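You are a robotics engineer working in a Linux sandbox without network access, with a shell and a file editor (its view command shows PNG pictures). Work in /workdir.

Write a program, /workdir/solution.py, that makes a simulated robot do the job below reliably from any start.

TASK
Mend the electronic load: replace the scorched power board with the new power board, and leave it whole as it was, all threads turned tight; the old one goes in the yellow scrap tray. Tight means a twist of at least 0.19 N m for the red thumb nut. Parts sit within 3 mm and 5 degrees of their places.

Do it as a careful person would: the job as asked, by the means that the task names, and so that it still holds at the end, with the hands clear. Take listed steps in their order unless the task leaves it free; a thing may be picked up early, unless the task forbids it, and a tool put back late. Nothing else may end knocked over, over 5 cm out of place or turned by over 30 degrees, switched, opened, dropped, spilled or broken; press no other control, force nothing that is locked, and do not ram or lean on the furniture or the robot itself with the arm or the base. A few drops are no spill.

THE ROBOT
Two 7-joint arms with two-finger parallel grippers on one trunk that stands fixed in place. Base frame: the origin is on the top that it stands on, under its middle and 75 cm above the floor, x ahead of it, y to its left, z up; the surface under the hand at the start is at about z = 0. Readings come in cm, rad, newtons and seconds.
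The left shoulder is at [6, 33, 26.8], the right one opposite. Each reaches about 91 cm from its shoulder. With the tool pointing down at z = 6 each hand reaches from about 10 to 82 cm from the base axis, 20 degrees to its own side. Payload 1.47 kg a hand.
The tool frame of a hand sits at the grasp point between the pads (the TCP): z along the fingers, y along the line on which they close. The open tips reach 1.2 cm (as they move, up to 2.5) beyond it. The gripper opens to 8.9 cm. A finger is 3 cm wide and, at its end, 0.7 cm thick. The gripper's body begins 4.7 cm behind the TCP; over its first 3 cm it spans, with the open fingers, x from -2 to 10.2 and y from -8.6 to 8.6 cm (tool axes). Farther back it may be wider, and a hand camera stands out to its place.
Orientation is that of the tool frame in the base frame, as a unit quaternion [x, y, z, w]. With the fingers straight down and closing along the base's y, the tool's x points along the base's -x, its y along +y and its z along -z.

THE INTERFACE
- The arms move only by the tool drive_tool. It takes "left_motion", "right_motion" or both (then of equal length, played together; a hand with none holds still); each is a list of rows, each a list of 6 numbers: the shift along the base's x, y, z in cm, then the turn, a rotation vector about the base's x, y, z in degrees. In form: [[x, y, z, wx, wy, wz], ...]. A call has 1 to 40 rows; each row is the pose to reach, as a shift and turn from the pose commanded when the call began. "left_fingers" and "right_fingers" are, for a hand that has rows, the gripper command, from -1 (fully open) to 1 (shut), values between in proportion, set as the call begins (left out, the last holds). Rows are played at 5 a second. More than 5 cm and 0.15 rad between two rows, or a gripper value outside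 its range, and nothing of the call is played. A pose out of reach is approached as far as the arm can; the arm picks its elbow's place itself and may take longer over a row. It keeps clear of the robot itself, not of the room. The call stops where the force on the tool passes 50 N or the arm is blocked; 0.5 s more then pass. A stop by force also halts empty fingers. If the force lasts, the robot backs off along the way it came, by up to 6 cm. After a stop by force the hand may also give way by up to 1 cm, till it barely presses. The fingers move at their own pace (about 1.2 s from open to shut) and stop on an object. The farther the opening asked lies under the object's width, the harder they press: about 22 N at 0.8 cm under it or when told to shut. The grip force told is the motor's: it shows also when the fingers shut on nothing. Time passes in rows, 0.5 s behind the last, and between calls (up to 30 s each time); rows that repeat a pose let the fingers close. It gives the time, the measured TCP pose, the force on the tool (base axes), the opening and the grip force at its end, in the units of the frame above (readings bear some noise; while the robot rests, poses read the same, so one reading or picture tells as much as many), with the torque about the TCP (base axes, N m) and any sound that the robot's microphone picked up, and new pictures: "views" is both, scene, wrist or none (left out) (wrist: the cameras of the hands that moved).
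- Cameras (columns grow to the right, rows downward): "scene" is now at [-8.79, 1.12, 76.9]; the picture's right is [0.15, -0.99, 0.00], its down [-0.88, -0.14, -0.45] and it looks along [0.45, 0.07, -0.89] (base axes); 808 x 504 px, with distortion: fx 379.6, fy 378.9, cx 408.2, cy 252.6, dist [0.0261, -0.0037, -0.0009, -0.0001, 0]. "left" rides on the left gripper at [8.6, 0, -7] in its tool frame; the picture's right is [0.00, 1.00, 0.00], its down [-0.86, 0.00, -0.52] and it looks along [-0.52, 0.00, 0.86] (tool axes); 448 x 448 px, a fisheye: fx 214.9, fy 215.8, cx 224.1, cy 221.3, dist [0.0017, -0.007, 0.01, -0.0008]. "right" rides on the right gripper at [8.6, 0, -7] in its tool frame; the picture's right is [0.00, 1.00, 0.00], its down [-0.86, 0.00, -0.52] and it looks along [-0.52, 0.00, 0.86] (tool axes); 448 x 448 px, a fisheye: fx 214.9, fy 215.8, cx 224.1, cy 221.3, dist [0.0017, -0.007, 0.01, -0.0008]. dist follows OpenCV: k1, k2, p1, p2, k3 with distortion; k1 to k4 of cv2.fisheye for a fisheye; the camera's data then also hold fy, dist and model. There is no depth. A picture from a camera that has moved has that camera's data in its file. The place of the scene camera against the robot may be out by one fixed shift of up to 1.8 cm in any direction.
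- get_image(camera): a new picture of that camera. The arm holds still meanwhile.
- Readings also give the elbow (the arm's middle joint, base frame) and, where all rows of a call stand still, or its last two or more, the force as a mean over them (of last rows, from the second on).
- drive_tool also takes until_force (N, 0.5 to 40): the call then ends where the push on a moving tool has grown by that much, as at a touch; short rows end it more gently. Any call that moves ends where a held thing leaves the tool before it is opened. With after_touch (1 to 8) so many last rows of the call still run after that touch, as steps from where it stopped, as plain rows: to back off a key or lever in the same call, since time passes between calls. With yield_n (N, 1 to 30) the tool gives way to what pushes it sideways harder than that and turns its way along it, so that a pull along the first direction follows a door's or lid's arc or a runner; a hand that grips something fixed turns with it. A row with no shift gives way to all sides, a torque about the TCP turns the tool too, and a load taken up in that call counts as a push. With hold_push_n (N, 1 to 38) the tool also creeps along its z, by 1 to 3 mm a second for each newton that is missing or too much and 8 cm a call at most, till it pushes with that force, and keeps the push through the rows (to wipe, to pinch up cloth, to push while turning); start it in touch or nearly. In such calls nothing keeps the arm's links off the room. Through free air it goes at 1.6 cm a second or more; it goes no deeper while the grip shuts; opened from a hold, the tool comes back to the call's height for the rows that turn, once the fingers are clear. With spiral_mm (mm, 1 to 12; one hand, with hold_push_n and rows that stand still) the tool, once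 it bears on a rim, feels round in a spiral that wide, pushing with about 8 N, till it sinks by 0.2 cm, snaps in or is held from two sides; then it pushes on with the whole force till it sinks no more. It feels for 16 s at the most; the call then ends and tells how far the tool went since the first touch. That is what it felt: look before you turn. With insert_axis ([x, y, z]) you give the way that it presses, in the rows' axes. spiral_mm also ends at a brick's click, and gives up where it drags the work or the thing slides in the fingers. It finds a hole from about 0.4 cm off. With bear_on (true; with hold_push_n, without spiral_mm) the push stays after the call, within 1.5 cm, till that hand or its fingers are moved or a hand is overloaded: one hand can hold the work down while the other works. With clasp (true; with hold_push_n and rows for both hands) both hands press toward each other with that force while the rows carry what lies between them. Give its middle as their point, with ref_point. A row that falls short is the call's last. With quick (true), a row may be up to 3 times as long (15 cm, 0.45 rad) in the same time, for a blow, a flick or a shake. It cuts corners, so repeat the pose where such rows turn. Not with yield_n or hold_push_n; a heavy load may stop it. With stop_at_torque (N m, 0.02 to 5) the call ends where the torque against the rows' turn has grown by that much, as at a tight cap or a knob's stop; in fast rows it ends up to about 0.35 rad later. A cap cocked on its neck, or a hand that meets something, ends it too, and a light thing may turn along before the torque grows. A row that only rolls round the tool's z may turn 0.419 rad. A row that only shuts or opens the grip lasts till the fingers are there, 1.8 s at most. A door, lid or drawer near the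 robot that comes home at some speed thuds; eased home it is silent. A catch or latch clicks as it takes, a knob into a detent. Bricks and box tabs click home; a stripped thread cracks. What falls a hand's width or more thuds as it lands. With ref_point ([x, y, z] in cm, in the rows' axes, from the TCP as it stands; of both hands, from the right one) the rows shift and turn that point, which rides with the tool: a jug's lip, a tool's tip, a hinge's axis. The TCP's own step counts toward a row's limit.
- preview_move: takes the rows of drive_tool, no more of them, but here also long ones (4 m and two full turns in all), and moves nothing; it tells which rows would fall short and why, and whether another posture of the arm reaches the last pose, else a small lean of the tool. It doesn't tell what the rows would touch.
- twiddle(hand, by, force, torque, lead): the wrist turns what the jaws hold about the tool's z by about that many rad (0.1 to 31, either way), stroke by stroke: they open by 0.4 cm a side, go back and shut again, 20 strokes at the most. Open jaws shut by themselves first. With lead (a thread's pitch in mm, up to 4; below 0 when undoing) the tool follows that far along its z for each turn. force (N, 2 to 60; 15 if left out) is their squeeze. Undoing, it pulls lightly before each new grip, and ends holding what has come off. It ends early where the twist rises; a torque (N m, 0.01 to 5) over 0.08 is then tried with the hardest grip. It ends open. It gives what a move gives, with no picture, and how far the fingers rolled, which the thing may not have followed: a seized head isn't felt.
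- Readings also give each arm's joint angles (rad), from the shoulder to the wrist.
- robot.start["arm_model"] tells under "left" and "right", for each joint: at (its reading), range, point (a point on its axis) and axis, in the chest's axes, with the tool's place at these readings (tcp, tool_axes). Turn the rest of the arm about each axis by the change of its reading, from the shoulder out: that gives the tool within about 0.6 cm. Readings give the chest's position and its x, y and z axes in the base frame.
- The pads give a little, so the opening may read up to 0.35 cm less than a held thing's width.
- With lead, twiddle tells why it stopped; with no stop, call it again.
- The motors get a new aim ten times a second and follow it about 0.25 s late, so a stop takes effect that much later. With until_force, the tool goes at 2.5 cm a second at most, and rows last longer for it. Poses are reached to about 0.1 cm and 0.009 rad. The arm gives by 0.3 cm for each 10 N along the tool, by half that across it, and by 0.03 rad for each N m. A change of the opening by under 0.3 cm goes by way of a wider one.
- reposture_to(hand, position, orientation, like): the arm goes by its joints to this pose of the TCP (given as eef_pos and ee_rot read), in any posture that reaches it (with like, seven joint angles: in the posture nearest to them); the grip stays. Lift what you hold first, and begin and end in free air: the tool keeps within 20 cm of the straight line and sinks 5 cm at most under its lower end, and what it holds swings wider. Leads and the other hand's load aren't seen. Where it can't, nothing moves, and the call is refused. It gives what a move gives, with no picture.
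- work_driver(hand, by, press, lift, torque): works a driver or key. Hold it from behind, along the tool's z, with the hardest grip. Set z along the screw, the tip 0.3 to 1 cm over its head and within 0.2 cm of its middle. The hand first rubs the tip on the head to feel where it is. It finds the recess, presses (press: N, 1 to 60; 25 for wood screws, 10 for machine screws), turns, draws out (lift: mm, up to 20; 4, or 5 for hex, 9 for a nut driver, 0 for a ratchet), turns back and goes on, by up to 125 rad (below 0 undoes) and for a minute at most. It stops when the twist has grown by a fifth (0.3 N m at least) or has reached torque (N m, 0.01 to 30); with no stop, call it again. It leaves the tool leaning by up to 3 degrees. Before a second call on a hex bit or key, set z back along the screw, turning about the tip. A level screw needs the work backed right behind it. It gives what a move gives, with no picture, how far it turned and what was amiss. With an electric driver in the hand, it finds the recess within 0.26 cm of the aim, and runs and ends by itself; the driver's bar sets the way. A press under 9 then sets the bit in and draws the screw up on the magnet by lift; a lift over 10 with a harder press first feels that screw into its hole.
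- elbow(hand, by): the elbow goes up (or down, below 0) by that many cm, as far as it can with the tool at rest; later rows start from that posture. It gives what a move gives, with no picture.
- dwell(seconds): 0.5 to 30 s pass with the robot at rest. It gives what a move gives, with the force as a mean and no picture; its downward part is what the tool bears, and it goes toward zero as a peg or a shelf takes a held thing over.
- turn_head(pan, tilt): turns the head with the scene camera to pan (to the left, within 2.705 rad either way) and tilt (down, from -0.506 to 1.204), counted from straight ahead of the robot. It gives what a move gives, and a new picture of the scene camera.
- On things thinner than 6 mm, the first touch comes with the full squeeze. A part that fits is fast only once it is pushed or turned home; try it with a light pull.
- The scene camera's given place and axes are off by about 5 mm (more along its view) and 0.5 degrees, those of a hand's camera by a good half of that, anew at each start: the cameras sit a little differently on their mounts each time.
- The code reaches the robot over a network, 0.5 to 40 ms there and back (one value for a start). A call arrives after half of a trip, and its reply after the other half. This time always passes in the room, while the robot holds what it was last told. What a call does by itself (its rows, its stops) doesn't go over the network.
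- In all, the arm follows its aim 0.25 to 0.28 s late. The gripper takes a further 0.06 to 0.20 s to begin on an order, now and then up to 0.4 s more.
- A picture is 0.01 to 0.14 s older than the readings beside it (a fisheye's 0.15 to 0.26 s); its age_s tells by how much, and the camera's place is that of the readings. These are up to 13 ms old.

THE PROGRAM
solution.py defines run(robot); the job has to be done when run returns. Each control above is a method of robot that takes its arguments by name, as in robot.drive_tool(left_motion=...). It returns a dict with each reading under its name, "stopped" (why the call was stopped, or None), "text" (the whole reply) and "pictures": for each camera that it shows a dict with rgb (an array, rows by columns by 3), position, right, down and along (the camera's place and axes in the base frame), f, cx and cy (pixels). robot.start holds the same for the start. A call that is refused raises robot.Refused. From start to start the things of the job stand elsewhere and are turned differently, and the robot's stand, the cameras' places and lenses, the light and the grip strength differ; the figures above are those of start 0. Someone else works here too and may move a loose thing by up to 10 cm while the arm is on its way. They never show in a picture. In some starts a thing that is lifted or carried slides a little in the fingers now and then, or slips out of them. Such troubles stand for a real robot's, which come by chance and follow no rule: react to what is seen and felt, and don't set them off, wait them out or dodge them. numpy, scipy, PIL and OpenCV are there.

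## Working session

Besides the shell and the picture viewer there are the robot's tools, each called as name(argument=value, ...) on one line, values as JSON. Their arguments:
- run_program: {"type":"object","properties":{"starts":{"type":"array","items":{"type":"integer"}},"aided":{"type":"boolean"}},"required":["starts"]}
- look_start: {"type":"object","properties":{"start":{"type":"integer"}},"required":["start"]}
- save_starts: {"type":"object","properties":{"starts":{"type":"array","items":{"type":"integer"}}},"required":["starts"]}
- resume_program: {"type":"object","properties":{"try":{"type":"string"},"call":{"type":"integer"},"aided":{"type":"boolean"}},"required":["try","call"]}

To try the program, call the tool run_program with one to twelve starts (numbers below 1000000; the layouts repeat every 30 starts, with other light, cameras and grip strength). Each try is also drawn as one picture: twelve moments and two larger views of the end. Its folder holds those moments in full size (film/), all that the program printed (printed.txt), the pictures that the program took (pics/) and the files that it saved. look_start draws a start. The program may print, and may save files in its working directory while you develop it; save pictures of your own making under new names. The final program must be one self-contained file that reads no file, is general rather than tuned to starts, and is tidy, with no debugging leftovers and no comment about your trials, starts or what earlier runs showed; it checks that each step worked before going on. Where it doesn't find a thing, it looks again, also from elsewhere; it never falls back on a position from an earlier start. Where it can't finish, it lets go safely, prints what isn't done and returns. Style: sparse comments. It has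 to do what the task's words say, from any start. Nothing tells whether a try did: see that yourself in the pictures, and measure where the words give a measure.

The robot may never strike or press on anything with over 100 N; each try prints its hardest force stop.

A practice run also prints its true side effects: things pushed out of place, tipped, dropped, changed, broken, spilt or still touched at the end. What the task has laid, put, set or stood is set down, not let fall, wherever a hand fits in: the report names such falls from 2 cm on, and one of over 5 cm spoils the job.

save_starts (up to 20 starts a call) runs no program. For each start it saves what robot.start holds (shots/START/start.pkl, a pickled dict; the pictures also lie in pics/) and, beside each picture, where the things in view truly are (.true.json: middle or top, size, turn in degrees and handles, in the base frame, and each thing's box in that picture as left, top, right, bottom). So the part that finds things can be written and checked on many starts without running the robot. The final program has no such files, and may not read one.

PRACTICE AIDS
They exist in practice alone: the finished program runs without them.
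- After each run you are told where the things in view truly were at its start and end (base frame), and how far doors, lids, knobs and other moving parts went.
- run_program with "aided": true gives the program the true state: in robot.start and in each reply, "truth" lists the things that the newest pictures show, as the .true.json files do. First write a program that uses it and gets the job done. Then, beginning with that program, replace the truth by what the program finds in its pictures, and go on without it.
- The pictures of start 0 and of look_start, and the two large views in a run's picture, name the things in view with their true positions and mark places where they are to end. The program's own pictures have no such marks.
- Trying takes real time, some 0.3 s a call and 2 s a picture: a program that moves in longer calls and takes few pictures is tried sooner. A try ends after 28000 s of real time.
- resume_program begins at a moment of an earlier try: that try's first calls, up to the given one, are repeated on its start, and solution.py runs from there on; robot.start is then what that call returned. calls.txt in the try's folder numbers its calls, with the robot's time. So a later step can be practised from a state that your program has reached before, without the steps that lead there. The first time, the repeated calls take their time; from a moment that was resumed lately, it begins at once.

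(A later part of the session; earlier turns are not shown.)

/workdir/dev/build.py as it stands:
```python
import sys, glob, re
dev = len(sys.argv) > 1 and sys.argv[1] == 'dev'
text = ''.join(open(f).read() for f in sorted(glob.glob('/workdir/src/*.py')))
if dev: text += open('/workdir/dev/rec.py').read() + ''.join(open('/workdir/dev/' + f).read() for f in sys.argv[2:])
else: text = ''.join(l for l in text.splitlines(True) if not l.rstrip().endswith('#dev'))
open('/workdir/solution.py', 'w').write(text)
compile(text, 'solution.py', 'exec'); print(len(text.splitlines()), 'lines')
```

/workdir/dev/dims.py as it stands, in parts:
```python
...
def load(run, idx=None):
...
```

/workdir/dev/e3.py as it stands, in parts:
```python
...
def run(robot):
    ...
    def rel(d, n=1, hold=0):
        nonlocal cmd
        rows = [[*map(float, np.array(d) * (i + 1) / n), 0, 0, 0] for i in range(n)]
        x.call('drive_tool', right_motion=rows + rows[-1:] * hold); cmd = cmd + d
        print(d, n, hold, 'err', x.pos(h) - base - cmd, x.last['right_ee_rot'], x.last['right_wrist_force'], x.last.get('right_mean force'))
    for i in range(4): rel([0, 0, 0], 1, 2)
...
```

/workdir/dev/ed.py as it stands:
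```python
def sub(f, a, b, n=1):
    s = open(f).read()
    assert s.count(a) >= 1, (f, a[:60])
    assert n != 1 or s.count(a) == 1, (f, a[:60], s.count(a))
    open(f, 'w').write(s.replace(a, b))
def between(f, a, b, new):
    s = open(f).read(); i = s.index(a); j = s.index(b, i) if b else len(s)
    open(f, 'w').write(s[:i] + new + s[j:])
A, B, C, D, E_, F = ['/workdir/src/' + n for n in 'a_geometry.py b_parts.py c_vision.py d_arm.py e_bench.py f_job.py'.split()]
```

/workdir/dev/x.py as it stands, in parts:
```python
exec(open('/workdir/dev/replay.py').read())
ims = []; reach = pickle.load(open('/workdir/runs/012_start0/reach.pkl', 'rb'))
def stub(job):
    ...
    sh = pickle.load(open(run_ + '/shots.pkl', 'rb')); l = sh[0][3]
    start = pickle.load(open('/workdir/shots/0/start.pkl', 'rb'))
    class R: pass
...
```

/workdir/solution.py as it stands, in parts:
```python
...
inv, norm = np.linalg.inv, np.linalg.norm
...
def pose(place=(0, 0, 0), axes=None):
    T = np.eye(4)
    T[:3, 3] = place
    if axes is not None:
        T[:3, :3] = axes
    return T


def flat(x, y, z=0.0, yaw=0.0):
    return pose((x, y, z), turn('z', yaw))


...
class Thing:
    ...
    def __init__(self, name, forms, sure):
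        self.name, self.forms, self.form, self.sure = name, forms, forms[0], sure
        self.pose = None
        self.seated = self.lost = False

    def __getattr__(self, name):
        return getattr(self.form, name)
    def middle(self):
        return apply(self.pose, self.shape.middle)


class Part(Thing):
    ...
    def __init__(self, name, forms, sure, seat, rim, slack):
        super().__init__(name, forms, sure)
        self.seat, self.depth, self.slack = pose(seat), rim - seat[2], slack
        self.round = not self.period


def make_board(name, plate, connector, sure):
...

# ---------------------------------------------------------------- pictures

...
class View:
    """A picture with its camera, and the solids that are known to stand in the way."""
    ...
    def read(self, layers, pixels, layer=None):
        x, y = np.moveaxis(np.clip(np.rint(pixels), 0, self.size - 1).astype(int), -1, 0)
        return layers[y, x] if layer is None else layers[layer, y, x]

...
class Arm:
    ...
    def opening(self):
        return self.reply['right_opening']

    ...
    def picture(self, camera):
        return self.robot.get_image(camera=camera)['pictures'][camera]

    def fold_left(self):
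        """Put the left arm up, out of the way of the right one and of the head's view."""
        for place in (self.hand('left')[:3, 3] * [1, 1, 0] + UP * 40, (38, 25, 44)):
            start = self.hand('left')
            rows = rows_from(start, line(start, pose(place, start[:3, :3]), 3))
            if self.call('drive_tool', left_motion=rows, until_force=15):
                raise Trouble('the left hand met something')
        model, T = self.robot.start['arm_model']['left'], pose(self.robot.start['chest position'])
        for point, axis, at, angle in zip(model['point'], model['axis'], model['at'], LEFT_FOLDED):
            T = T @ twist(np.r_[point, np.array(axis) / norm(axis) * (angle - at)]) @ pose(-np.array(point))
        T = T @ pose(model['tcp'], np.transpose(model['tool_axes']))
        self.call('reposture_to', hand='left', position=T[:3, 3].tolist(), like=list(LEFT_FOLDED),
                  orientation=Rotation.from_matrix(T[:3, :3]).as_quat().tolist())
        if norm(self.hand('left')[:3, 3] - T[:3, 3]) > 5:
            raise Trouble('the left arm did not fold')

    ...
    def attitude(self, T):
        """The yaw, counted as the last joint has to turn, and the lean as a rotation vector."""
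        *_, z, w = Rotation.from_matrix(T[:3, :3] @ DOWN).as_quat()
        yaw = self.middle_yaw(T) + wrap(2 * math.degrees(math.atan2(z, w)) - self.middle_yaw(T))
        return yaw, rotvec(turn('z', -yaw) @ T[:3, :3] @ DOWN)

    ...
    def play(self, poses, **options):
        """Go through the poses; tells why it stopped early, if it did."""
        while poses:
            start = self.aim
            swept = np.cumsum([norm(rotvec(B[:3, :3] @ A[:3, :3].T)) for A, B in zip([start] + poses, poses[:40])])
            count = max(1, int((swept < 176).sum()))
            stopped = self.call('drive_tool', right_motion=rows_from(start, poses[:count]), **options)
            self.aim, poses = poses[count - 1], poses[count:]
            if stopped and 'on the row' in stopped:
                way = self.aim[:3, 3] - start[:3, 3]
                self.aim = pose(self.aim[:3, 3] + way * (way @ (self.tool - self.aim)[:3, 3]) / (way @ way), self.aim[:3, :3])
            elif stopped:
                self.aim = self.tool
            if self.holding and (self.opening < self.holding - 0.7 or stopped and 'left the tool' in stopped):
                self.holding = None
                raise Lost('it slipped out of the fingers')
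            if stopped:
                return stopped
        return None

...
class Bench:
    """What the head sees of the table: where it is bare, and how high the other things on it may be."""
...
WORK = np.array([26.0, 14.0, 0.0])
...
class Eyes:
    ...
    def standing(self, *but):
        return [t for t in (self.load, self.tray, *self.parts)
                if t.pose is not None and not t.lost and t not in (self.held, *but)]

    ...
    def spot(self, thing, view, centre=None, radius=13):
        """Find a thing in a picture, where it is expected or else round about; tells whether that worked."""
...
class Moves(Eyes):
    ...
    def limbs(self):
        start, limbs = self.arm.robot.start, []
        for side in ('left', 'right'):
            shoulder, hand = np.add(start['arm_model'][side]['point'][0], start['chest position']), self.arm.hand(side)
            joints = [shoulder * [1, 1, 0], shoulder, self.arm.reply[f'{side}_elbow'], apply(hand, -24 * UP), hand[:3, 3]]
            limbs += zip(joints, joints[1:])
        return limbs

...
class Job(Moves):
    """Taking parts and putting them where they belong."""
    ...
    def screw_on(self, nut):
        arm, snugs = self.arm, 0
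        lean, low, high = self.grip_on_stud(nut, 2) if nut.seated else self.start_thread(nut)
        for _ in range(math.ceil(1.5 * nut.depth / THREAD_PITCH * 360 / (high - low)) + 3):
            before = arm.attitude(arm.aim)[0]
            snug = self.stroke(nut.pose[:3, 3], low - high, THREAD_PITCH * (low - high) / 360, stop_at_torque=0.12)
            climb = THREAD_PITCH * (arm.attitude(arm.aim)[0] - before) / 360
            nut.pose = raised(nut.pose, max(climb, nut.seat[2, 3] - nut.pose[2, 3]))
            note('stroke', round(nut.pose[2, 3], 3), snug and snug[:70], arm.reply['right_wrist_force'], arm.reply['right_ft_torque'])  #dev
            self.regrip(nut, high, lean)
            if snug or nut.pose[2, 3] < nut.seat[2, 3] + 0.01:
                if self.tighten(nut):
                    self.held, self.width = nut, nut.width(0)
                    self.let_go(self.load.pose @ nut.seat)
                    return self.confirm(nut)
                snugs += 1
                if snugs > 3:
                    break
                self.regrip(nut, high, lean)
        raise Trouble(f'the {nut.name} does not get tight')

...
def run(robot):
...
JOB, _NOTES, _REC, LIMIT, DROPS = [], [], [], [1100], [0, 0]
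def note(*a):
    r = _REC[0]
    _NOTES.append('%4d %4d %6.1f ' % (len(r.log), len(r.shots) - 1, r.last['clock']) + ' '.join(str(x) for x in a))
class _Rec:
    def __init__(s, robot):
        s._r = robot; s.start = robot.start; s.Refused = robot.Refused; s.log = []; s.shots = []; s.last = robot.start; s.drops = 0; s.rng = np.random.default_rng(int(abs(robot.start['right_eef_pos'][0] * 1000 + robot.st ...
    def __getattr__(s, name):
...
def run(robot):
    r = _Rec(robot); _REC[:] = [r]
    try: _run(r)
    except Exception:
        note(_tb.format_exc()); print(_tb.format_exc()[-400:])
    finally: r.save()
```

run_program(starts=[31,26,33,34,37,38,42,45,46,47,53,57], aided=true)

```text
start 31: the program ran to its end; ended at 24 s after 10 calls; force stops 0; side effects: none; picture: runs/015_start31/film.png
truly, at the start (base frame, cm): new power board middle [20.8, 24.5, 0.9], turned 56.0 degrees; heat sink middle [37.4, 19.0, 6.5], turned -90.0 degrees; cooling fan middle [37.4, 19.0, 9.0], turned -90.0 degrees; red thumb nut middle [37.4, 24.6, 9.4], turned -90.0 degrees; red thumb nut middle [37.4, 13.4, 9.4], turned -90.0 degrees; scorched power board middle [36.0, 19.0, 5.5], turned -90.0 degrees; scrap top [43.0, 4.0, 0.4], turned -90.0 degrees; yellow scrap tray middle [43.0, 4.0, 1.4], turned -90.0 degrees; orange cube relay middle [40.5, -8.9, 2.9], turned -90.0 degrees; red driver module middle [35.5, -8.9, 2.1], turned -90.0 degrees; blue cube relay middle [30.5, -8.9, 2.9], turned -90.0 degrees; electronic load middle [36.0, 19.0, 4.6], turned -90.0 degrees; round buzzer middle [45.5, -8.9, 1.9], turned -90.0 degrees; blue cube relay middle [25.5, -8.9, 2.9], turned -90.0 degrees; three-way terminal middle [40.5, -14.1, 2.1], turned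 -90.0 degrees; foam pad middle [35.5, -11.5, 0.8], turned -90.0 degrees
truly, at the end (base frame, cm): new power board middle [20.8, 24.5, 0.9], turned 56.0 degrees; heat sink middle [37.4, 19.0, 6.5], turned -90.0 degrees; cooling fan middle [37.4, 19.0, 9.0], turned -90.0 degrees; red thumb nut middle [37.4, 24.6, 9.4], turned -90.0 degrees; red thumb nut middle [37.4, 13.4, 9.4], turned -90.0 degrees; scorched power board middle [36.0, 19.0, 5.5], turned -90.0 degrees; scrap top [43.0, 4.0, 0.4], turned -90.0 degrees; electronic load middle [36.0, 19.0, 4.6], turned -90.0 degrees; yellow scrap tray middle [43.0, 4.0, 1.4], turned -90.0 degrees; electronic load leaflet middle [63.6, 15.1, 13.3], turned -84.0 degrees; orange cube relay middle [40.5, -8.9, 2.9], turned -90.0 degrees; red driver module middle [35.5, -8.9, 2.1], turned -90.0 degrees; blue cube relay middle [30.5, -8.9, 2.9], turned -90.0 degrees; round buzzer middle [45.5, -8.9, 1.9], turned -90.0 degrees; blue cube relay middle [25.5, -8.9, 2.9], turned -90.0 degrees; foam pad middle [35.5, -11.5, 0.8], turned -90.0 degrees
ine 1614, in g
    if r.get('truth') and j and j.bench: s.compare(j, r['truth'])
                                         ~~~~~~~~~^^^^^^^^^^^^^^^
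  File "solution.py", line 1629, in compare
    if t.round and norm(d) > 3 and not t.lost: continue
       ^^^^^^^
  File "solution.py", line 279, in __getattr__
    return getattr(self.form, name)
AttributeError: 'Form' object has no attribute 'round'

start 26: the program ran to its end; ended at 23 s after 10 calls; force stops 0; side effects: none; picture: runs/015_start26/film.png
truly, at the start (base frame, cm): new power board middle [17.9, 5.6, 0.9], turned 119.0 degrees; heat sink middle [37.4, 19.0, 6.5], turned -90.0 degrees; cooling fan middle [37.4, 19.0, 9.0], turned -90.0 degrees; white spacer middle [37.4, 13.4, 6.9], turned -90.0 degrees; red thumb nut middle [37.4, 24.6, 9.4], turned -90.0 degrees; red thumb nut middle [37.4, 13.4, 9.4], turned -90.0 degrees; scorched power board middle [36.0, 19.0, 5.5], turned -90.0 degrees; scrap top [43.0, 4.0, 0.4], turned -90.0 degrees; round buzzer middle [45.5, -8.9, 1.9], turned -90.0 degrees; orange cube relay middle [40.5, -8.9, 2.9], turned -90.0 degrees; purple driver module middle [45.5, -14.1, 2.1], turned -90.0 degrees; three-way terminal middle [40.5, -14.1, 2.1], turned -90.0 degrees; red driver module middle [35.5, -8.9, 2.1], turned -90.0 degrees; yellow scrap tray middle [43.0, 4.0, 1.4], turned -90.0 degrees; electronic load leaflet middle [61.3, 13.9, 13.3], turned -88.0 degrees; four-way terminal middle [35.5, -14.1, 2.1], turned -90.0 degrees
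truly, at the end (base frame, cm): new power board middle [17.9, 5.6, 0.9], turned 119.0 degrees; heat sink middle [37.4, 19.0, 6.5], turned -90.0 degrees; cooling fan middle [37.4, 19.0, 9.0], turned -90.0 degrees; red thumb nut middle [37.4, 24.6, 9.4], turned -90.0 degrees; red thumb nut middle [37.4, 13.4, 9.4], turned -90.0 degrees; scorched power board middle [36.0, 19.0, 5.5], turned -90.0 degrees; scrap top [43.0, 4.0, 0.4], turned -90.0 degrees; electronic load middle [36.0, 19.0, 4.6], turned -90.0 degrees; yellow scrap tray middle [43.0, 4.0, 1.4], turned -90.0 degrees; electronic load leaflet middle [61.3, 13.9, 13.3], turned -88.0 degrees; orange cube relay middle [40.5, -8.9, 2.9], turned -90.0 degrees; red driver module middle [35.5, -8.9, 2.1], turned -90.0 degrees; blue cube relay middle [30.5, -8.9, 2.9], turned -90.0 degrees; round buzzer middle [45.5, -8.9, 1.9], turned -90.0 degrees; blue cube relay middle [25.5, -8.9, 2.9], turned -90.0 degrees; foam pad middle [35.5, -11.5, 0.8], turned -90.0 degrees
ine 1614, in g
    if r.get('truth') and j and j.bench: s.compare(j, r['truth'])
                                         ~~~~~~~~~^^^^^^^^^^^^^^^
  File "solution.py", line 1629, in compare
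    if t.round and norm(d) > 3 and not t.lost: continue
       ^^^^^^^
  File "solution.py", line 279, in __getattr__
    return getattr(self.form, name)
AttributeError: 'Form' object has no attribute 'round'

start 33: the program ran to its end; ended at 24 s after 10 calls; force stops 0; side effects: none; picture: runs/015_start33/film.png
truly, at the start (base frame, cm): new power board middle [30.1, 0.7, 0.9], turned 139.0 degrees; heat sink middle [37.4, 19.0, 6.5], turned -90.0 degrees; cooling fan middle [37.4, 19.0, 9.0], turned -90.0 degrees; red thumb nut middle [37.4, 24.6, 9.4], turned -90.0 degrees; red thumb nut middle [37.4, 13.4, 9.4], turned -90.0 degrees; scorched power board middle [36.0, 19.0, 5.5], turned -90.0 degrees; scrap top [22.9, 16.3, 0.4], turned -169.0 degrees; electronic load middle [36.0, 19.0, 4.6], turned -90.0 degrees; orange cube relay middle [40.5, -8.9, 2.9], turned -90.0 degrees; blue cube relay middle [30.5, -8.9, 2.9], turned -90.0 degrees; red driver module middle [35.5, -8.9, 2.1], turned -90.0 degrees; round buzzer middle [45.5, -8.9, 1.9], turned -90.0 degrees; blue cube relay middle [25.5, -8.9, 2.9], turned -90.0 degrees; three-way terminal middle [40.5, -14.1, 2.1], turned -90.0 degrees; four-way terminal middle [35.5, -14.1, 2.1], turned -90.0 degrees; foam pad middle [35.5, -11.5, 0.8], turned -90.0 degrees
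truly, at the end (base frame, cm): new power board middle [30.1, 0.7, 0.9], turned 139.0 degrees; heat sink middle [37.4, 19.0, 6.5], turned -90.0 degrees; cooling fan middle [37.4, 19.0, 9.0], turned -90.0 degrees; red thumb nut middle [37.4, 24.6, 9.4], turned -90.0 degrees; red thumb nut middle [37.4, 13.4, 9.4], turned -90.0 degrees; scorched power board middle [36.0, 19.0, 5.5], turned -90.0 degrees; scrap top [22.9, 16.3, 0.4], turned -169.0 degrees; electronic load middle [36.0, 19.0, 4.6], turned -90.0 degrees; yellow scrap tray middle [22.9, 16.3, 1.4], turned -169.0 degrees; electronic load leaflet middle [64.2, 17.6, 13.3], turned -81.0 degrees; orange cube relay middle [40.5, -8.9, 2.9], turned -90.0 degrees; red driver module middle [35.5, -8.9, 2.1], turned -90.0 degrees; blue cube relay middle [30.5, -8.9, 2.9], turned -90.0 degrees; round buzzer middle [45.5, -8.9, 1.9], turned -90.0 degrees; blue cube relay middle [25.5, -8.9, 2.9], turned -90.0 degrees; foam pad middle [35.5, -11.5, 0.8], turned -90.0 degrees
ine 1614, in g
    if r.get('truth') and j and j.bench: s.compare(j, r['truth'])
                                         ~~~~~~~~~^^^^^^^^^^^^^^^
  File "solution.py", line 1629, in compare
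    if t.round and norm(d) > 3 and not t.lost: continue
       ^^^^^^^
  File "solution.py", line 279, in __getattr__
    return getattr(self.form, name)
AttributeError: 'Form' object has no attribute 'round'

start 34: the program ran to its end; ended at 24 s after 10 calls; force stops 0; side effects: none; picture: runs/015_start34/film.png
truly, at the start (base frame, cm): new power board middle [23.9, 27.0, 0.9], turned -78.0 degrees; heat sink middle [37.4, 19.0, 6.5], turned -90.0 degrees; cooling fan middle [37.4, 19.0, 9.0], turned -90.0 degrees; red thumb nut middle [37.4, 24.6, 9.4], turned -90.0 degrees; red thumb nut middle [37.4, 13.4, 9.4], turned -90.0 degrees; scorched power board middle [36.0, 19.0, 5.5], turned -90.0 degrees; scrap top [36.2, 0.0, 0.4], turned 95.0 degrees; yellow scrap tray middle [36.2, 0.0, 1.4], turned 95.0 degrees; orange cube relay middle [40.5, -8.9, 2.9], turned -90.0 degrees; blue cube relay middle [30.5, -8.9, 2.9], turned -90.0 degrees; red driver module middle [35.5, -8.9, 2.1], turned -90.0 degrees; electronic load middle [36.0, 19.0, 4.6], turned -90.0 degrees; round buzzer middle [45.5, -8.9, 1.9], turned -90.0 degrees; electronic load leaflet middle [60.3, 18.3, 13.3], turned -105.0 degrees; blue cube relay middle [25.5, -8.9, 2.9], turned -90.0 degrees; three-way terminal middle [40.5, -14.1, 2.1], turned -90.0 degrees
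truly, at the end (base frame, cm): new power board middle [23.9, 27.0, 0.9], turned -78.0 degrees; heat sink middle [37.4, 19.0, 6.5], turned -90.0 degrees; cooling fan middle [37.4, 19.0, 9.0], turned -90.0 degrees; red thumb nut middle [37.4, 24.6, 9.4], turned -90.0 degrees; red thumb nut middle [37.4, 13.4, 9.4], turned -90.0 degrees; scorched power board middle [36.0, 19.0, 5.5], turned -90.0 degrees; scrap top [36.2, 0.0, 0.4], turned 95.0 degrees; electronic load middle [36.0, 19.0, 4.6], turned -90.0 degrees; electronic load leaflet middle [60.3, 18.3, 13.3], turned -105.0 degrees; yellow scrap tray middle [36.2, 0.0, 1.4], turned 95.0 degrees; orange cube relay middle [40.5, -8.9, 2.9], turned -90.0 degrees; red driver module middle [35.5, -8.9, 2.1], turned -90.0 degrees; blue cube relay middle [30.5, -8.9, 2.9], turned -90.0 degrees; round buzzer middle [45.5, -8.9, 1.9], turned -90.0 degrees; blue cube relay middle [25.5, -8.9, 2.9], turned -90.0 degrees; foam pad middle [35.5, -11.5, 0.8], turned -90.0 degrees
ine 1614, in g
    if r.get('truth') and j and j.bench: s.compare(j, r['truth'])
                                         ~~~~~~~~~^^^^^^^^^^^^^^^
  File "solution.py", line 1629, in compare
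    if t.round and norm(d) > 3 and not t.lost: continue
       ^^^^^^^
  File "solution.py", line 279, in __getattr__
    return getattr(self.form, name)
AttributeError: 'Form' object has no attribute 'round'

start 37: the program ran to its end; ended at 29 s after 11 calls; force stops 0; side effects: none; picture: runs/015_start37/film.png
truly, at the start (base frame, cm): new power board middle [18.3, 29.5, 0.9], turned 71.0 degrees; heat sink middle [32.4, 29.0, 6.5], turned -90.0 degrees; cooling fan middle [32.4, 29.0, 9.0], turned -90.0 degrees; white spacer middle [32.4, 23.4, 6.9], turned -90.0 degrees; red thumb nut middle [32.4, 34.6, 9.4], turned -90.0 degrees; red thumb nut middle [32.4, 23.4, 9.4], turned -90.0 degrees; scorched power board middle [31.0, 29.0, 5.5], turned -90.0 degrees; scrap top [12.7, 11.0, 0.4], turned -94.0 degrees; electronic load middle [31.0, 29.0, 4.6], turned -90.0 degrees; orange cube relay middle [35.5, 1.1, 2.9], turned -90.0 degrees; round buzzer middle [40.5, 1.1, 1.9], turned -90.0 degrees; purple driver module middle [40.5, -4.1, 2.1], turned -90.0 degrees; three-way terminal middle [35.5, -4.1, 2.1], turned -90.0 degrees; red driver module middle [30.5, 1.1, 2.1], turned -90.0 degrees; four-way terminal middle [30.5, -4.1, 2.1], turned -90.0 degrees; blue cube relay middle [25.5, 1.1, 2.9], turned -90.0 degrees
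truly, at the end (base frame, cm): new power board middle [18.3, 29.5, 0.9], turned 71.0 degrees; heat sink middle [32.4, 29.0, 6.5], turned -90.0 degrees; cooling fan middle [32.4, 29.0, 9.0], turned -90.0 degrees; red thumb nut middle [32.4, 34.6, 9.4], turned -90.0 degrees; red thumb nut middle [32.4, 23.4, 9.4], turned -90.0 degrees; scorched power board middle [31.0, 29.0, 5.5], turned -90.0 degrees; scrap top [12.7, 11.0, 0.4], turned -94.0 degrees; electronic load middle [31.0, 29.0, 4.6], turned -90.0 degrees; electronic load leaflet middle [57.0, 26.3, 13.3], turned -83.0 degrees; yellow scrap tray middle [12.7, 11.0, 1.4], turned -94.0 degrees; orange cube relay middle [35.5, 1.1, 2.9], turned -90.0 degrees; red driver module middle [30.5, 1.1, 2.1], turned -90.0 degrees; blue cube relay middle [25.5, 1.1, 2.9], turned -90.0 degrees; round buzzer middle [40.5, 1.1, 1.9], turned -90.0 degrees; blue cube relay middle [20.5, 1.1, 2.9], turned -90.0 degrees; foam pad middle [30.5, -1.5, 0.8], turned -90.0 degrees
ine 1614, in g
    if r.get('truth') and j and j.bench: s.compare(j, r['truth'])
                                         ~~~~~~~~~^^^^^^^^^^^^^^^
  File "solution.py", line 1629, in compare
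    if t.round and norm(d) > 3 and not t.lost: continue
       ^^^^^^^
  File "solution.py", line 279, in __getattr__
    return getattr(self.form, name)
AttributeError: 'Form' object has no attribute 'round'

start 38: the program ran to its end; ended at 25 s after 10 calls; force stops 0; side effects: none; picture: runs/015_start38/film.png
truly, at the start (base frame, cm): new power board middle [22.1, 29.4, 0.9], turned -75.0 degrees; heat sink middle [37.4, 19.0, 6.5], turned -90.0 degrees; cooling fan middle [37.4, 19.0, 9.0], turned -90.0 degrees; red thumb nut middle [37.4, 24.6, 9.4], turned -90.0 degrees; red thumb nut middle [37.4, 13.4, 9.4], turned -90.0 degrees; scorched power board middle [36.0, 19.0, 5.5], turned -90.0 degrees; scrap top [38.2, 1.5, 0.4], turned 176.0 degrees; yellow scrap tray middle [38.2, 1.5, 1.4], turned 176.0 degrees; orange cube relay middle [40.5, -8.9, 2.9], turned -90.0 degrees; electronic load middle [36.0, 19.0, 4.6], turned -90.0 degrees; red driver module middle [35.5, -8.9, 2.1], turned -90.0 degrees; blue cube relay middle [30.5, -8.9, 2.9], turned -90.0 degrees; round buzzer middle [45.5, -8.9, 1.9], turned -90.0 degrees; blue cube relay middle [25.5, -8.9, 2.9], turned -90.0 degrees; foam pad middle [35.5, -11.5, 0.8], turned -90.0 degrees; three-way terminal middle [40.5, -14.1, 2.1], turned -90.0 degrees
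truly, at the end (base frame, cm): new power board middle [22.1, 29.4, 0.9], turned -75.0 degrees; heat sink middle [37.4, 19.0, 6.5], turned -90.0 degrees; cooling fan middle [37.4, 19.0, 9.0], turned -90.0 degrees; red thumb nut middle [37.4, 24.6, 9.4], turned -90.0 degrees; red thumb nut middle [37.4, 13.4, 9.4], turned -90.0 degrees; scorched power board middle [36.0, 19.0, 5.5], turned -90.0 degrees; scrap top [38.2, 1.5, 0.4], turned 176.0 degrees; electronic load middle [36.0, 19.0, 4.6], turned -90.0 degrees; electronic load leaflet middle [62.6, 18.8, 13.3], turned -91.0 degrees; yellow scrap tray middle [38.2, 1.5, 1.4], turned 176.0 degrees; orange cube relay middle [40.5, -8.9, 2.9], turned -90.0 degrees; red driver module middle [35.5, -8.9, 2.1], turned -90.0 degrees; blue cube relay middle [30.5, -8.9, 2.9], turned -90.0 degrees; round buzzer middle [45.5, -8.9, 1.9], turned -90.0 degrees; blue cube relay middle [25.5, -8.9, 2.9], turned -90.0 degrees; foam pad middle [35.5, -11.5, 0.8], turned -90.0 degrees
ine 1614, in g
    if r.get('truth') and j and j.bench: s.compare(j, r['truth'])
                                         ~~~~~~~~~^^^^^^^^^^^^^^^
  File "solution.py", line 1629, in compare
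    if t.round and norm(d) > 3 and not t.lost: continue
       ^^^^^^^
  File "solution.py", line 279, in __getattr__
    return getattr(self.form, name)
AttributeError: 'Form' object has no attribute 'round'

start 42: the program ran to its end; ended at 22 s after 10 calls; force stops 0; side effects: none; picture: runs/015_start42/film.png
truly, at the start (base frame, cm): new power board middle [8.3, 16.9, 0.9], turned 174.0 degrees; heat sink middle [37.4, 19.0, 6.5], turned -90.0 degrees; cooling fan middle [37.4, 19.0, 9.0], turned -90.0 degrees; red thumb nut middle [37.4, 24.6, 9.4], turned -90.0 degrees; red thumb nut middle [37.4, 13.4, 9.4], turned -90.0 degrees; scorched power board middle [36.0, 19.0, 5.5], turned -90.0 degrees; scrap top [43.0, 4.0, 0.4], turned -90.0 degrees; yellow scrap tray middle [43.0, 4.0, 1.4], turned -90.0 degrees; orange cube relay middle [40.5, -8.9, 2.9], turned -90.0 degrees; red driver module middle [35.5, -8.9, 2.1], turned -90.0 degrees; blue cube relay middle [30.5, -8.9, 2.9], turned -90.0 degrees; round buzzer middle [45.5, -8.9, 1.9], turned -90.0 degrees; electronic load middle [36.0, 19.0, 4.6], turned -90.0 degrees; blue cube relay middle [25.5, -8.9, 2.9], turned -90.0 degrees; foam pad middle [35.5, -11.5, 0.8], turned -90.0 degrees; three-way terminal middle [40.5, -14.1, 2.1], turned -90.0 degrees
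truly, at the end (base frame, cm): new power board middle [8.3, 16.9, 0.9], turned 174.0 degrees; heat sink middle [37.4, 19.0, 6.5], turned -90.0 degrees; cooling fan middle [37.4, 19.0, 9.0], turned -90.0 degrees; red thumb nut middle [37.4, 24.6, 9.4], turned -90.0 degrees; red thumb nut middle [37.4, 13.4, 9.4], turned -90.0 degrees; scorched power board middle [36.0, 19.0, 5.5], turned -90.0 degrees; scrap top [43.0, 4.0, 0.4], turned -90.0 degrees; electronic load middle [36.0, 19.0, 4.6], turned -90.0 degrees; yellow scrap tray middle [43.0, 4.0, 1.4], turned -90.0 degrees; electronic load leaflet middle [63.1, 20.3, 13.3], turned -84.0 degrees; orange cube relay middle [40.5, -8.9, 2.9], turned -90.0 degrees; red driver module middle [35.5, -8.9, 2.1], turned -90.0 degrees; blue cube relay middle [30.5, -8.9, 2.9], turned -90.0 degrees; round buzzer middle [45.5, -8.9, 1.9], turned -90.0 degrees; blue cube relay middle [25.5, -8.9, 2.9], turned -90.0 degrees; foam pad middle [35.5, -11.5, 0.8], turned -90.0 degrees
ine 1614, in g
    if r.get('truth') and j and j.bench: s.compare(j, r['truth'])
                                         ~~~~~~~~~^^^^^^^^^^^^^^^
  File "solution.py", line 1629, in compare
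    if t.round and norm(d) > 3 and not t.lost: continue
       ^^^^^^^
  File "solution.py", line 279, in __getattr__
    return getattr(self.form, name)
AttributeError: 'Form' object has no attribute 'round'

start 45: the program ran to its end; ended at 25 s after 10 calls; force stops 0; side effects: none; picture: runs/015_start45/film.png
truly, at the start (base frame, cm): new power board middle [9.0, 17.2, 0.9], turned 150.0 degrees; heat sink middle [32.4, 29.0, 6.5], turned -90.0 degrees; cooling fan middle [32.4, 29.0, 9.0], turned -90.0 degrees; white spacer middle [32.4, 23.4, 6.9], turned -90.0 degrees; red thumb nut middle [32.4, 34.6, 9.4], turned -90.0 degrees; red thumb nut middle [32.4, 23.4, 9.4], turned -90.0 degrees; scorched power board middle [31.0, 29.0, 5.5], turned -90.0 degrees; scrap top [38.0, 14.0, 0.4], turned -90.0 degrees; orange cube relay middle [35.5, 1.1, 2.9], turned -90.0 degrees; round buzzer middle [40.5, 1.1, 1.9], turned -90.0 degrees; purple driver module middle [40.5, -4.1, 2.1], turned -90.0 degrees; three-way terminal middle [35.5, -4.1, 2.1], turned -90.0 degrees; red driver module middle [30.5, 1.1, 2.1], turned -90.0 degrees; blue cube relay middle [25.5, 1.1, 2.9], turned -90.0 degrees; four-way terminal middle [30.5, -4.1, 2.1], turned -90.0 degrees; yellow scrap tray middle [38.0, 14.0, 1.4], turned -90.0 degrees
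truly, at the end (base frame, cm): new power board middle [9.0, 17.2, 0.9], turned 150.0 degrees; heat sink middle [32.4, 29.0, 6.5], turned -90.0 degrees; cooling fan middle [32.4, 29.0, 9.0], turned -90.0 degrees; red thumb nut middle [32.4, 34.6, 9.4], turned -90.0 degrees; red thumb nut middle [32.4, 23.4, 9.4], turned -90.0 degrees; scorched power board middle [31.0, 29.0, 5.5], turned -90.0 degrees; scrap top [38.0, 14.0, 0.4], turned -90.0 degrees; electronic load middle [31.0, 29.0, 4.6], turned -90.0 degrees; yellow scrap tray middle [38.0, 14.0, 1.4], turned -90.0 degrees; electronic load leaflet middle [56.2, 26.6, 13.3], turned -88.0 degrees; orange cube relay middle [35.5, 1.1, 2.9], turned -90.0 degrees; red driver module middle [30.5, 1.1, 2.1], turned -90.0 degrees; blue cube relay middle [25.5, 1.1, 2.9], turned -90.0 degrees; round buzzer middle [40.5, 1.1, 1.9], turned -90.0 degrees; blue cube relay middle [20.5, 1.1, 2.9], turned -90.0 degrees; foam pad middle [30.5, -1.5, 0.8], turned -90.0 degrees
ine 1614, in g
    if r.get('truth') and j and j.bench: s.compare(j, r['truth'])
                                         ~~~~~~~~~^^^^^^^^^^^^^^^
  File "solution.py", line 1629, in compare
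    if t.round and norm(d) > 3 and not t.lost: continue
       ^^^^^^^
  File "solution.py", line 279, in __getattr__
    return getattr(self.form, name)
AttributeError: 'Form' object has no attribute 'round'

start 46: the program ran to its end; ended at 30 s after 10 calls; force stops 0; side effects: none; picture: runs/015_start46/film.png
truly, at the start (base frame, cm): new power board middle [22.4, 12.9, 0.9], turned 106.0 degrees; heat sink middle [37.4, 24.0, 6.5], turned -90.0 degrees; cooling fan middle [37.4, 24.0, 9.0], turned -90.0 degrees; white spacer middle [37.4, 29.6, 6.9], turned -90.0 degrees; white spacer middle [37.4, 18.4, 6.9], turned -90.0 degrees; red thumb nut middle [37.4, 29.6, 9.4], turned -90.0 degrees; red thumb nut middle [37.4, 18.4, 9.4], turned -90.0 degrees; scorched power board middle [36.0, 24.0, 5.5], turned -90.0 degrees; scrap top [37.1, 5.8, 0.4], turned 100.0 degrees; round buzzer middle [45.5, -3.9, 1.9], turned -90.0 degrees; orange cube relay middle [40.5, -3.9, 2.9], turned -90.0 degrees; purple driver module middle [45.5, -9.1, 2.1], turned -90.0 degrees; three-way terminal middle [40.5, -9.1, 2.1], turned -90.0 degrees; red driver module middle [35.5, -3.9, 2.1], turned -90.0 degrees; yellow scrap tray middle [37.1, 5.8, 1.4], turned 100.0 degrees; four-way terminal middle [35.5, -9.1, 2.1], turned -90.0 degrees
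truly, at the end (base frame, cm): new power board middle [22.4, 12.9, 0.9], turned 106.0 degrees; heat sink middle [37.4, 24.0, 6.5], turned -90.0 degrees; cooling fan middle [37.4, 24.0, 9.0], turned -90.0 degrees; white spacer middle [37.4, 29.6, 6.9], turned -90.0 degrees; red thumb nut middle [37.4, 29.6, 9.4], turned -90.0 degrees; red thumb nut middle [37.4, 18.4, 9.4], turned -90.0 degrees; scorched power board middle [36.0, 24.0, 5.5], turned -90.0 degrees; scrap top [37.1, 5.8, 0.4], turned 100.0 degrees; electronic load middle [36.0, 24.0, 4.6], turned -90.0 degrees; yellow scrap tray middle [37.1, 5.8, 1.4], turned 100.0 degrees; electronic load leaflet middle [64.2, 24.1, 13.3], turned -90.0 degrees; orange cube relay middle [40.5, -3.9, 2.9], turned -90.0 degrees; red driver module middle [35.5, -3.9, 2.1], turned -90.0 degrees; blue cube relay middle [30.5, -3.9, 2.9], turned -90.0 degrees; round buzzer middle [45.5, -3.9, 1.9], turned -90.0 degrees; blue cube relay middle [25.5, -3.9, 2.9], turned -90.0 degrees
ine 1614, in g
    if r.get('truth') and j and j.bench: s.compare(j, r['truth'])
                                         ~~~~~~~~~^^^^^^^^^^^^^^^
  File "solution.py", line 1629, in compare
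    if t.round and norm(d) > 3 and not t.lost: continue
       ^^^^^^^
  File "solution.py", line 279, in __getattr__
    return getattr(self.form, name)
AttributeError: 'Form' object has no attribute 'round'

start 47: the program ran to its end; ended at 23 s after 10 calls; force stops 0; side effects: none; picture: runs/015_start47/film.png
truly, at the start (base frame, cm): new power board middle [3.3, 17.0, 0.9], turned -131.0 degrees; heat sink middle [27.4, 19.0, 6.5], turned -90.0 degrees; cooling fan middle [27.4, 19.0, 9.0], turned -90.0 degrees; white spacer middle [27.4, 24.6, 6.9], turned -90.0 degrees; white spacer middle [27.4, 13.4, 6.9], turned -90.0 degrees; red thumb nut middle [27.4, 24.6, 9.4], turned -90.0 degrees; red thumb nut middle [27.4, 13.4, 9.4], turned -90.0 degrees; scorched power board middle [26.0, 19.0, 5.5], turned -90.0 degrees; scrap top [33.0, 4.0, 0.4], turned -90.0 degrees; electronic load leaflet middle [57.8, 16.2, 13.3], turned -91.0 degrees; round buzzer middle [35.5, -8.9, 1.9], turned -90.0 degrees; orange cube relay middle [30.5, -8.9, 2.9], turned -90.0 degrees; yellow scrap tray middle [33.0, 4.0, 1.4], turned -90.0 degrees; purple driver module middle [35.5, -14.1, 2.1], turned -90.0 degrees; three-way terminal middle [30.5, -14.1, 2.1], turned -90.0 degrees; red driver module middle [25.5, -8.9, 2.1], turned -90.0 degrees
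truly, at the end (base frame, cm): new power board middle [3.3, 17.0, 0.9], turned -131.0 degrees; heat sink middle [27.4, 19.0, 6.5], turned -90.0 degrees; cooling fan middle [27.4, 19.0, 9.0], turned -90.0 degrees; white spacer middle [27.4, 24.6, 6.9], turned -90.0 degrees; red thumb nut middle [27.4, 24.6, 9.4], turned -90.0 degrees; red thumb nut middle [27.4, 13.4, 9.4], turned -90.0 degrees; scorched power board middle [26.0, 19.0, 5.5], turned -90.0 degrees; scrap top [33.0, 4.0, 0.4], turned -90.0 degrees; electronic load middle [26.0, 19.0, 4.6], turned -90.0 degrees; yellow scrap tray middle [33.0, 4.0, 1.4], turned -90.0 degrees; electronic load leaflet middle [57.8, 16.2, 13.3], turned -91.0 degrees; orange cube relay middle [30.5, -8.9, 2.9], turned -90.0 degrees; red driver module middle [25.5, -8.9, 2.1], turned -90.0 degrees; blue cube relay middle [20.5, -8.9, 2.9], turned -90.0 degrees; round buzzer middle [35.5, -8.9, 1.9], turned -90.0 degrees; blue cube relay middle [15.5, -8.9, 2.9], turned -90.0 degrees
ine 1614, in g
    if r.get('truth') and j and j.bench: s.compare(j, r['truth'])
                                         ~~~~~~~~~^^^^^^^^^^^^^^^
  File "solution.py", line 1629, in compare
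    if t.round and norm(d) > 3 and not t.lost: continue
       ^^^^^^^
  File "solution.py", line 279, in __getattr__
    return getattr(self.form, name)
AttributeError: 'Form' object has no attribute 'round'

start 53: the program ran to its end; ended at 24 s after 10 calls; force stops 0; side effects: none; picture: runs/015_start53/film.png
truly, at the start (base frame, cm): new power board middle [3.6, 12.1, 0.9], turned 6.0 degrees; heat sink middle [27.4, 19.0, 6.5], turned -90.0 degrees; cooling fan middle [27.4, 19.0, 9.0], turned -90.0 degrees; white spacer middle [27.4, 13.4, 6.9], turned -90.0 degrees; red thumb nut middle [27.4, 24.6, 9.4], turned -90.0 degrees; red thumb nut middle [27.4, 13.4, 9.4], turned -90.0 degrees; scorched power board middle [26.0, 19.0, 5.5], turned -90.0 degrees; scrap top [24.0, 3.0, 0.4], turned -94.0 degrees; electronic load leaflet middle [45.3, 17.3, 13.3], turned -94.0 degrees; round buzzer middle [35.5, -8.9, 1.9], turned -90.0 degrees; orange cube relay middle [30.5, -8.9, 2.9], turned -90.0 degrees; purple driver module middle [35.5, -14.1, 2.1], turned -90.0 degrees; electronic load middle [26.0, 19.0, 4.6], turned -90.0 degrees; yellow scrap tray middle [24.0, 3.0, 1.4], turned -94.0 degrees; red driver module middle [25.5, -8.9, 2.1], turned -90.0 degrees; three-way terminal middle [30.5, -14.1, 2.1], turned -90.0 degrees
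truly, at the end (base frame, cm): new power board middle [3.6, 12.1, 0.9], turned 6.0 degrees; heat sink middle [27.4, 19.0, 6.5], turned -90.0 degrees; cooling fan middle [27.4, 19.0, 9.0], turned -90.0 degrees; red thumb nut middle [27.4, 24.6, 9.4], turned -90.0 degrees; red thumb nut middle [27.4, 13.4, 9.4], turned -90.0 degrees; scorched power board middle [26.0, 19.0, 5.5], turned -90.0 degrees; scrap top [24.0, 3.0, 0.4], turned -94.0 degrees; electronic load middle [26.0, 19.0, 4.6], turned -90.0 degrees; electronic load leaflet middle [45.3, 17.3, 13.3], turned -94.0 degrees; yellow scrap tray middle [24.0, 3.0, 1.4], turned -94.0 degrees; orange cube relay middle [30.5, -8.9, 2.9], turned -90.0 degrees; red driver module middle [25.5, -8.9, 2.1], turned -90.0 degrees; blue cube relay middle [20.5, -8.9, 2.9], turned -90.0 degrees; round buzzer middle [35.5, -8.9, 1.9], turned -90.0 degrees; blue cube relay middle [15.5, -8.9, 2.9], turned -90.0 degrees; foam pad middle [25.5, -11.5, 0.8], turned -90.0 degrees
ine 1614, in g
    if r.get('truth') and j and j.bench: s.compare(j, r['truth'])
                                         ~~~~~~~~~^^^^^^^^^^^^^^^
  File "solution.py", line 1629, in compare
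    if t.round and norm(d) > 3 and not t.lost: continue
       ^^^^^^^
  File "solution.py", line 279, in __getattr__
    return getattr(self.form, name)
AttributeError: 'Form' object has no attribute 'round'

start 57: the program ran to its end; ended at 25 s after 10 calls; force stops 0; side effects: none; picture: runs/015_start57/film.png
truly, at the start (base frame, cm): new power board middle [33.8, 1.6, 0.9], turned -94.0 degrees; heat sink middle [37.4, 19.0, 6.5], turned -90.0 degrees; cooling fan middle [37.4, 19.0, 9.0], turned -90.0 degrees; white spacer middle [37.4, 13.4, 6.9], turned -90.0 degrees; red thumb nut middle [37.4, 24.6, 9.4], turned -90.0 degrees; red thumb nut middle [37.4, 13.4, 9.4], turned -90.0 degrees; scorched power board middle [36.0, 19.0, 5.5], turned -90.0 degrees; scrap top [22.0, 13.8, 0.4], turned 164.0 degrees; orange cube relay middle [40.5, -8.9, 2.9], turned -90.0 degrees; round buzzer middle [45.5, -8.9, 1.9], turned -90.0 degrees; electronic load leaflet middle [53.5, 19.1, 13.3], turned -90.0 degrees; red driver module middle [35.5, -8.9, 2.1], turned -90.0 degrees; purple driver module middle [45.5, -14.1, 2.1], turned -90.0 degrees; three-way terminal middle [40.5, -14.1, 2.1], turned -90.0 degrees; blue cube relay middle [30.5, -8.9, 2.9], turned -90.0 degrees; four-way terminal middle [35.5, -14.1, 2.1], turned -90.0 degrees
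truly, at the end (base frame, cm): new power board middle [33.8, 1.6, 0.9], turned -94.0 degrees; heat sink middle [37.4, 19.0, 6.5], turned -90.0 degrees; cooling fan middle [37.4, 19.0, 9.0], turned -90.0 degrees; red thumb nut middle [37.4, 24.6, 9.4], turned -90.0 degrees; red thumb nut middle [37.4, 13.4, 9.4], turned -90.0 degrees; scorched power board middle [36.0, 19.0, 5.5], turned -90.0 degrees; scrap top [22.0, 13.8, 0.4], turned 164.0 degrees; electronic load middle [36.0, 19.0, 4.6], turned -90.0 degrees; electronic load leaflet middle [53.5, 19.1, 13.3], turned -90.0 degrees; yellow scrap tray middle [22.0, 13.8, 1.4], turned 164.0 degrees; orange cube relay middle [40.5, -8.9, 2.9], turned -90.0 degrees; red driver module middle [35.5, -8.9, 2.1], turned -90.0 degrees; blue cube relay middle [30.5, -8.9, 2.9], turned -90.0 degrees; round buzzer middle [45.5, -8.9, 1.9], turned -90.0 degrees; blue cube relay middle [25.5, -8.9, 2.9], turned -90.0 degrees; foam pad middle [35.5, -11.5, 0.8], turned -90.0 degrees
ine 1614, in g
    if r.get('truth') and j and j.bench: s.compare(j, r['truth'])
                                         ~~~~~~~~~^^^^^^^^^^^^^^^
  File "solution.py", line 1629, in compare
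    if t.round and norm(d) > 3 and not t.lost: continue
       ^^^^^^^
  File "solution.py", line 279, in __getattr__
    return getattr(self.form, name)
AttributeError: 'Form' object has no attribute 'round'
```

```bash
cd /workdir && python3 - <<'E'
exec(open('/workdir/dev/ed.py').read())
sub(B, "        self.seated = self.lost = False\n", "        self.seated = self.lost = False\n        self.round = not self.period\n")
sub(B, "slack\n        self.round = not self.period\n", "slack\n")
E
cat > dev/mock.py <<'E'
"""Kinematic smoke test of the dev build: perfect arm, perception stubbed; FORM makes a part fall that way."""
import sys, pickle, time
exec(open('/workdir/solution.py').read())
RUN = sys.argv[1]; FALL = {'left nut': (1, 35.35, 3.37, 0), 'right nut': (3, 27, 8, 100), 'left spacer': (1, 28, 15, 40)} if len(sys.argv) > 2 else {}
sh = pickle.load(open(f'/workdir/runs/{RUN}/shots.pkl', 'rb')); reach = pickle.load(open('/workdir/runs/012_start0/reach.pkl', 'rb'))
class Mock:
    class Refused(Exception): pass
    def __init__(s):
        s.start = {**pickle.load(open('/workdir/shots/0/start.pkl', 'rb')), **sh[0][3]}; s.r = dict(s.start); s.r['stopped'] = None
    def T(s): return pose(s.r['right_eef_pos'], Rotation.from_quat(s.r['right_ee_rot']).as_matrix())
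    def drive_tool(s, right_motion, right_fingers=None, **k):
        j = JOB[0]; m = np.array(right_motion); assert len(m) <= 40
        prev = np.zeros(6)
        for row in m:
            d = Rotation.from_rotvec(row[3:], degrees=True) * Rotation.from_rotvec(prev[3:], degrees=True).inv()
            assert norm(row[:3] - prev[:3]) <= 5 and d.magnitude() <= (0.419 if norm(d.as_rotvec()[:2]) < 0.01 else 0.15), (row, prev); prev = row
        T = s.T(); row = m[-1].copy(); s.r = dict(s.r, stopped=None)
        if k.get('until_force') == 3 and abs(row[2] + 0.7) < 1e-6: row[2] = -0.35; s.r['stopped'] = 'on the row'
        if k.get('until_force') == 4 and (not j.held or j.held.pose[2, 3] < 2): 
            n = min(j.nuts, key=lambda n: norm((n.pose - T)[:2, 3]))
            if j.held or n.pose[2, 3] < 9.1: row[2] = 0.05; s.r['stopped'] = 'on the row'
        s.r['right_eef_pos'] = list(T[:3, 3] + row[:3]); s.r['right_ee_rot'] = list((Rotation.from_rotvec(row[3:], degrees=True) * Rotation.from_matrix(T[:3, :3])).as_quat())
        if right_fingers is not None: s.r['right_opening'] = WIDTH[0] if right_fingers == 1 else (1 - right_fingers) * 4.44
        if j.held and j.held.name in FALL and len(m) > 8 and not k: s.r['right_opening'] = 0
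        s.r['clock'] += 0.2 * len(m) + 0.5 + (0.5 if right_fingers is not None else 0); s.r['right_ft_torque'] = [0, 0, 0.3]
        return s.r
    def dwell(s, **k): return s.r
    def preview_move(s, right_motion):
        T = s.T(); bad = [i + 1 for i, r in enumerate(right_motion) if norm((T[:3, 3] + r[:3])[:2] - [6, -33]) > 73]
        return {'text': 'fall short: row ' + ', '.join(map(str, bad)) if bad else 'ok'}
    def get_image(s, camera): return {'pictures': {'right': None}, 'truth': sh[0][2]['truth']}
WIDTH = [0]; _shut = Job.shut
def shut(self, part, width): WIDTH[0] = width; _shut(self, part, width)
def survey(job):
    v = View(sh[0][2]['pictures']['scene']); v.hand = []
    for t in (job.load, job.tray, job.new): job.spot(t, v, WORK, 34)
    job.bench = Bench(v, job.standing(), job.limbs())
def hunt(job, p):
    if p.name in FALL: f, x, y, a = FALL.pop(p.name); p.form, p.pose = p.forms[f], flat(x, y, 0, a)
    else: m = p.middle(); p.form = p.forms[2 if p.form is p.forms[1] and p in job.nuts else 0]; p.pose = flat(*m[:2], 0, job.arm.attitude(job.arm.aim)[0])
    p.lost = False; note('mock hunt', p.name, p.forms.index(p.form), p.pose[:3, 3])
Job.shut, Job.survey, Job.hunt = shut, survey, hunt
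Job.look = lambda j: j.arm.picture('right'); Job.follow = lambda j, t, v: True; Job.check_hold = lambda j, v: None; Job.vacant = lambda *a: True; Job.misplacement = lambda *a: 0
import os; os.chdir('/tmp'); t0 = time.time(); LIMIT[0] = 2000; run(Mock()); print(RUN, 'clock', round(_REC[0].last['clock']), 'calls', len(_REC[0].log), 'cpu', round(time.time() - t0))
E
python3 dev/build.py dev; timeout 250 python3 dev/mock.py 015_start31 fall; grep "mock\|grasp\|TROUBLE\|STEP" /tmp/notes.txt | head -40 | cut -c1-150; for s in 37 47 53; do timeout 100 python3 dev/mock.py 015_start$s; done
```

```text
1654 lines
left nut: it slipped out of the fingers
right nut: it slipped out of the fingers
right nut: the right nut is out of reach
right nut: the right nut is out of reach
right nut: the right nut is out of reach
right nut: the right nut is out of reach
right nut: the right nut is out of reach
Stopped: gave up on the right nut. Not done: take off the right nut, take off the fan, take off the left spacer, take off the right spacer, take off the heat sink, put the scorched board in the tray, fit the new board, fit the heat sink, fit the right spacer, fit the left spacer, fit the fan, screw on the right nut, screw on the left nut.
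015_start31 clock 364 calls 245 cpu 6
   0   -1   15.4 STEP take off the left nut
   1   -1   15.4 grasp left nut [-262.12    0.  ]
  66    0  124.8 TROUBLE left nut it slipped out of the fingers
  68    0  128.1 mock hunt left nut 1 [35.35  3.37  0.  ]
  69    0  128.1 grasp left nut [180.    0.    1.1]
  93    3  155.5 grasp left nut [ 0.   -8.   -0.35]
 111    4  178.7 mock hunt left nut 2 [24.92 15.78  0.  ]
 112    4  178.7 grasp left nut [0 0 0]
 135    7  199.9 grasp left nut [  0.   -18.    -0.35]
 153    8  222.9 mock hunt left nut 0 [21.95 15.85  0.  ]
 154    8  222.9 grasp left nut [60  0  0]
 173   11  244.3 STEP take off the right nut
 174   11  244.3 grasp right nut [-267.51    0.  ]
 239   12  354.1 TROUBLE right nut it slipped out of the fingers
 241   12  357.4 mock hunt right nut 3 [27.  8.  0.]
 241   12  357.4 TROUBLE right nut the right nut is out of reach
 242   12  359.5 TROUBLE right nut the right nut is out of reach
 243   12  361.6 TROUBLE right nut the right nut is out of reach
 243   12  361.6 TROUBLE right nut the right nut is out of reach
 243   12  361.6 TROUBLE right nut the right nut is out of reach
The load is mended.
015_start37 clock 793 calls 498 cpu 6
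The load is mended.
015_start47 clock 742 calls 496 cpu 5
The load is mended.
015_start53 clock 755 calls 502 cpu 6
```

```bash
cd /workdir && sed -i 's/(3, 27, 8, 100)/(3, 22, 2, 100)/' dev/mock.py && timeout 250 python3 dev/mock.py 015_start31 fall | cut -c1-200; grep "mock\|TROUBLE" /tmp/notes.txt | cut -c1-150
```

```text
left nut: it slipped out of the fingers
right nut: it slipped out of the fingers
left spacer: it slipped out of the fingers
The load is mended.
015_start31 clock 970 calls 684 cpu 9
  66    0  124.8 TROUBLE left nut it slipped out of the fingers
  68    0  128.1 mock hunt left nut 1 [35.35  3.37  0.  ]
 111    4  178.7 mock hunt left nut 2 [24.92 15.78  0.  ]
 153    8  222.9 mock hunt left nut 0 [21.95 15.85  0.  ]
 239   12  354.1 TROUBLE right nut it slipped out of the fingers
 241   12  357.4 mock hunt right nut 3 [22.  2.  0.]
 262   13  387.0 mock hunt right nut 0 [21.96  2.23  0.  ]
 316   20  456.0 TROUBLE left spacer it slipped out of the fingers
 318   20  459.3 mock hunt left spacer 1 [28. 15.  0.]
 361   24  514.3 mock hunt left spacer 0 [23.98 14.09  0.  ]
```

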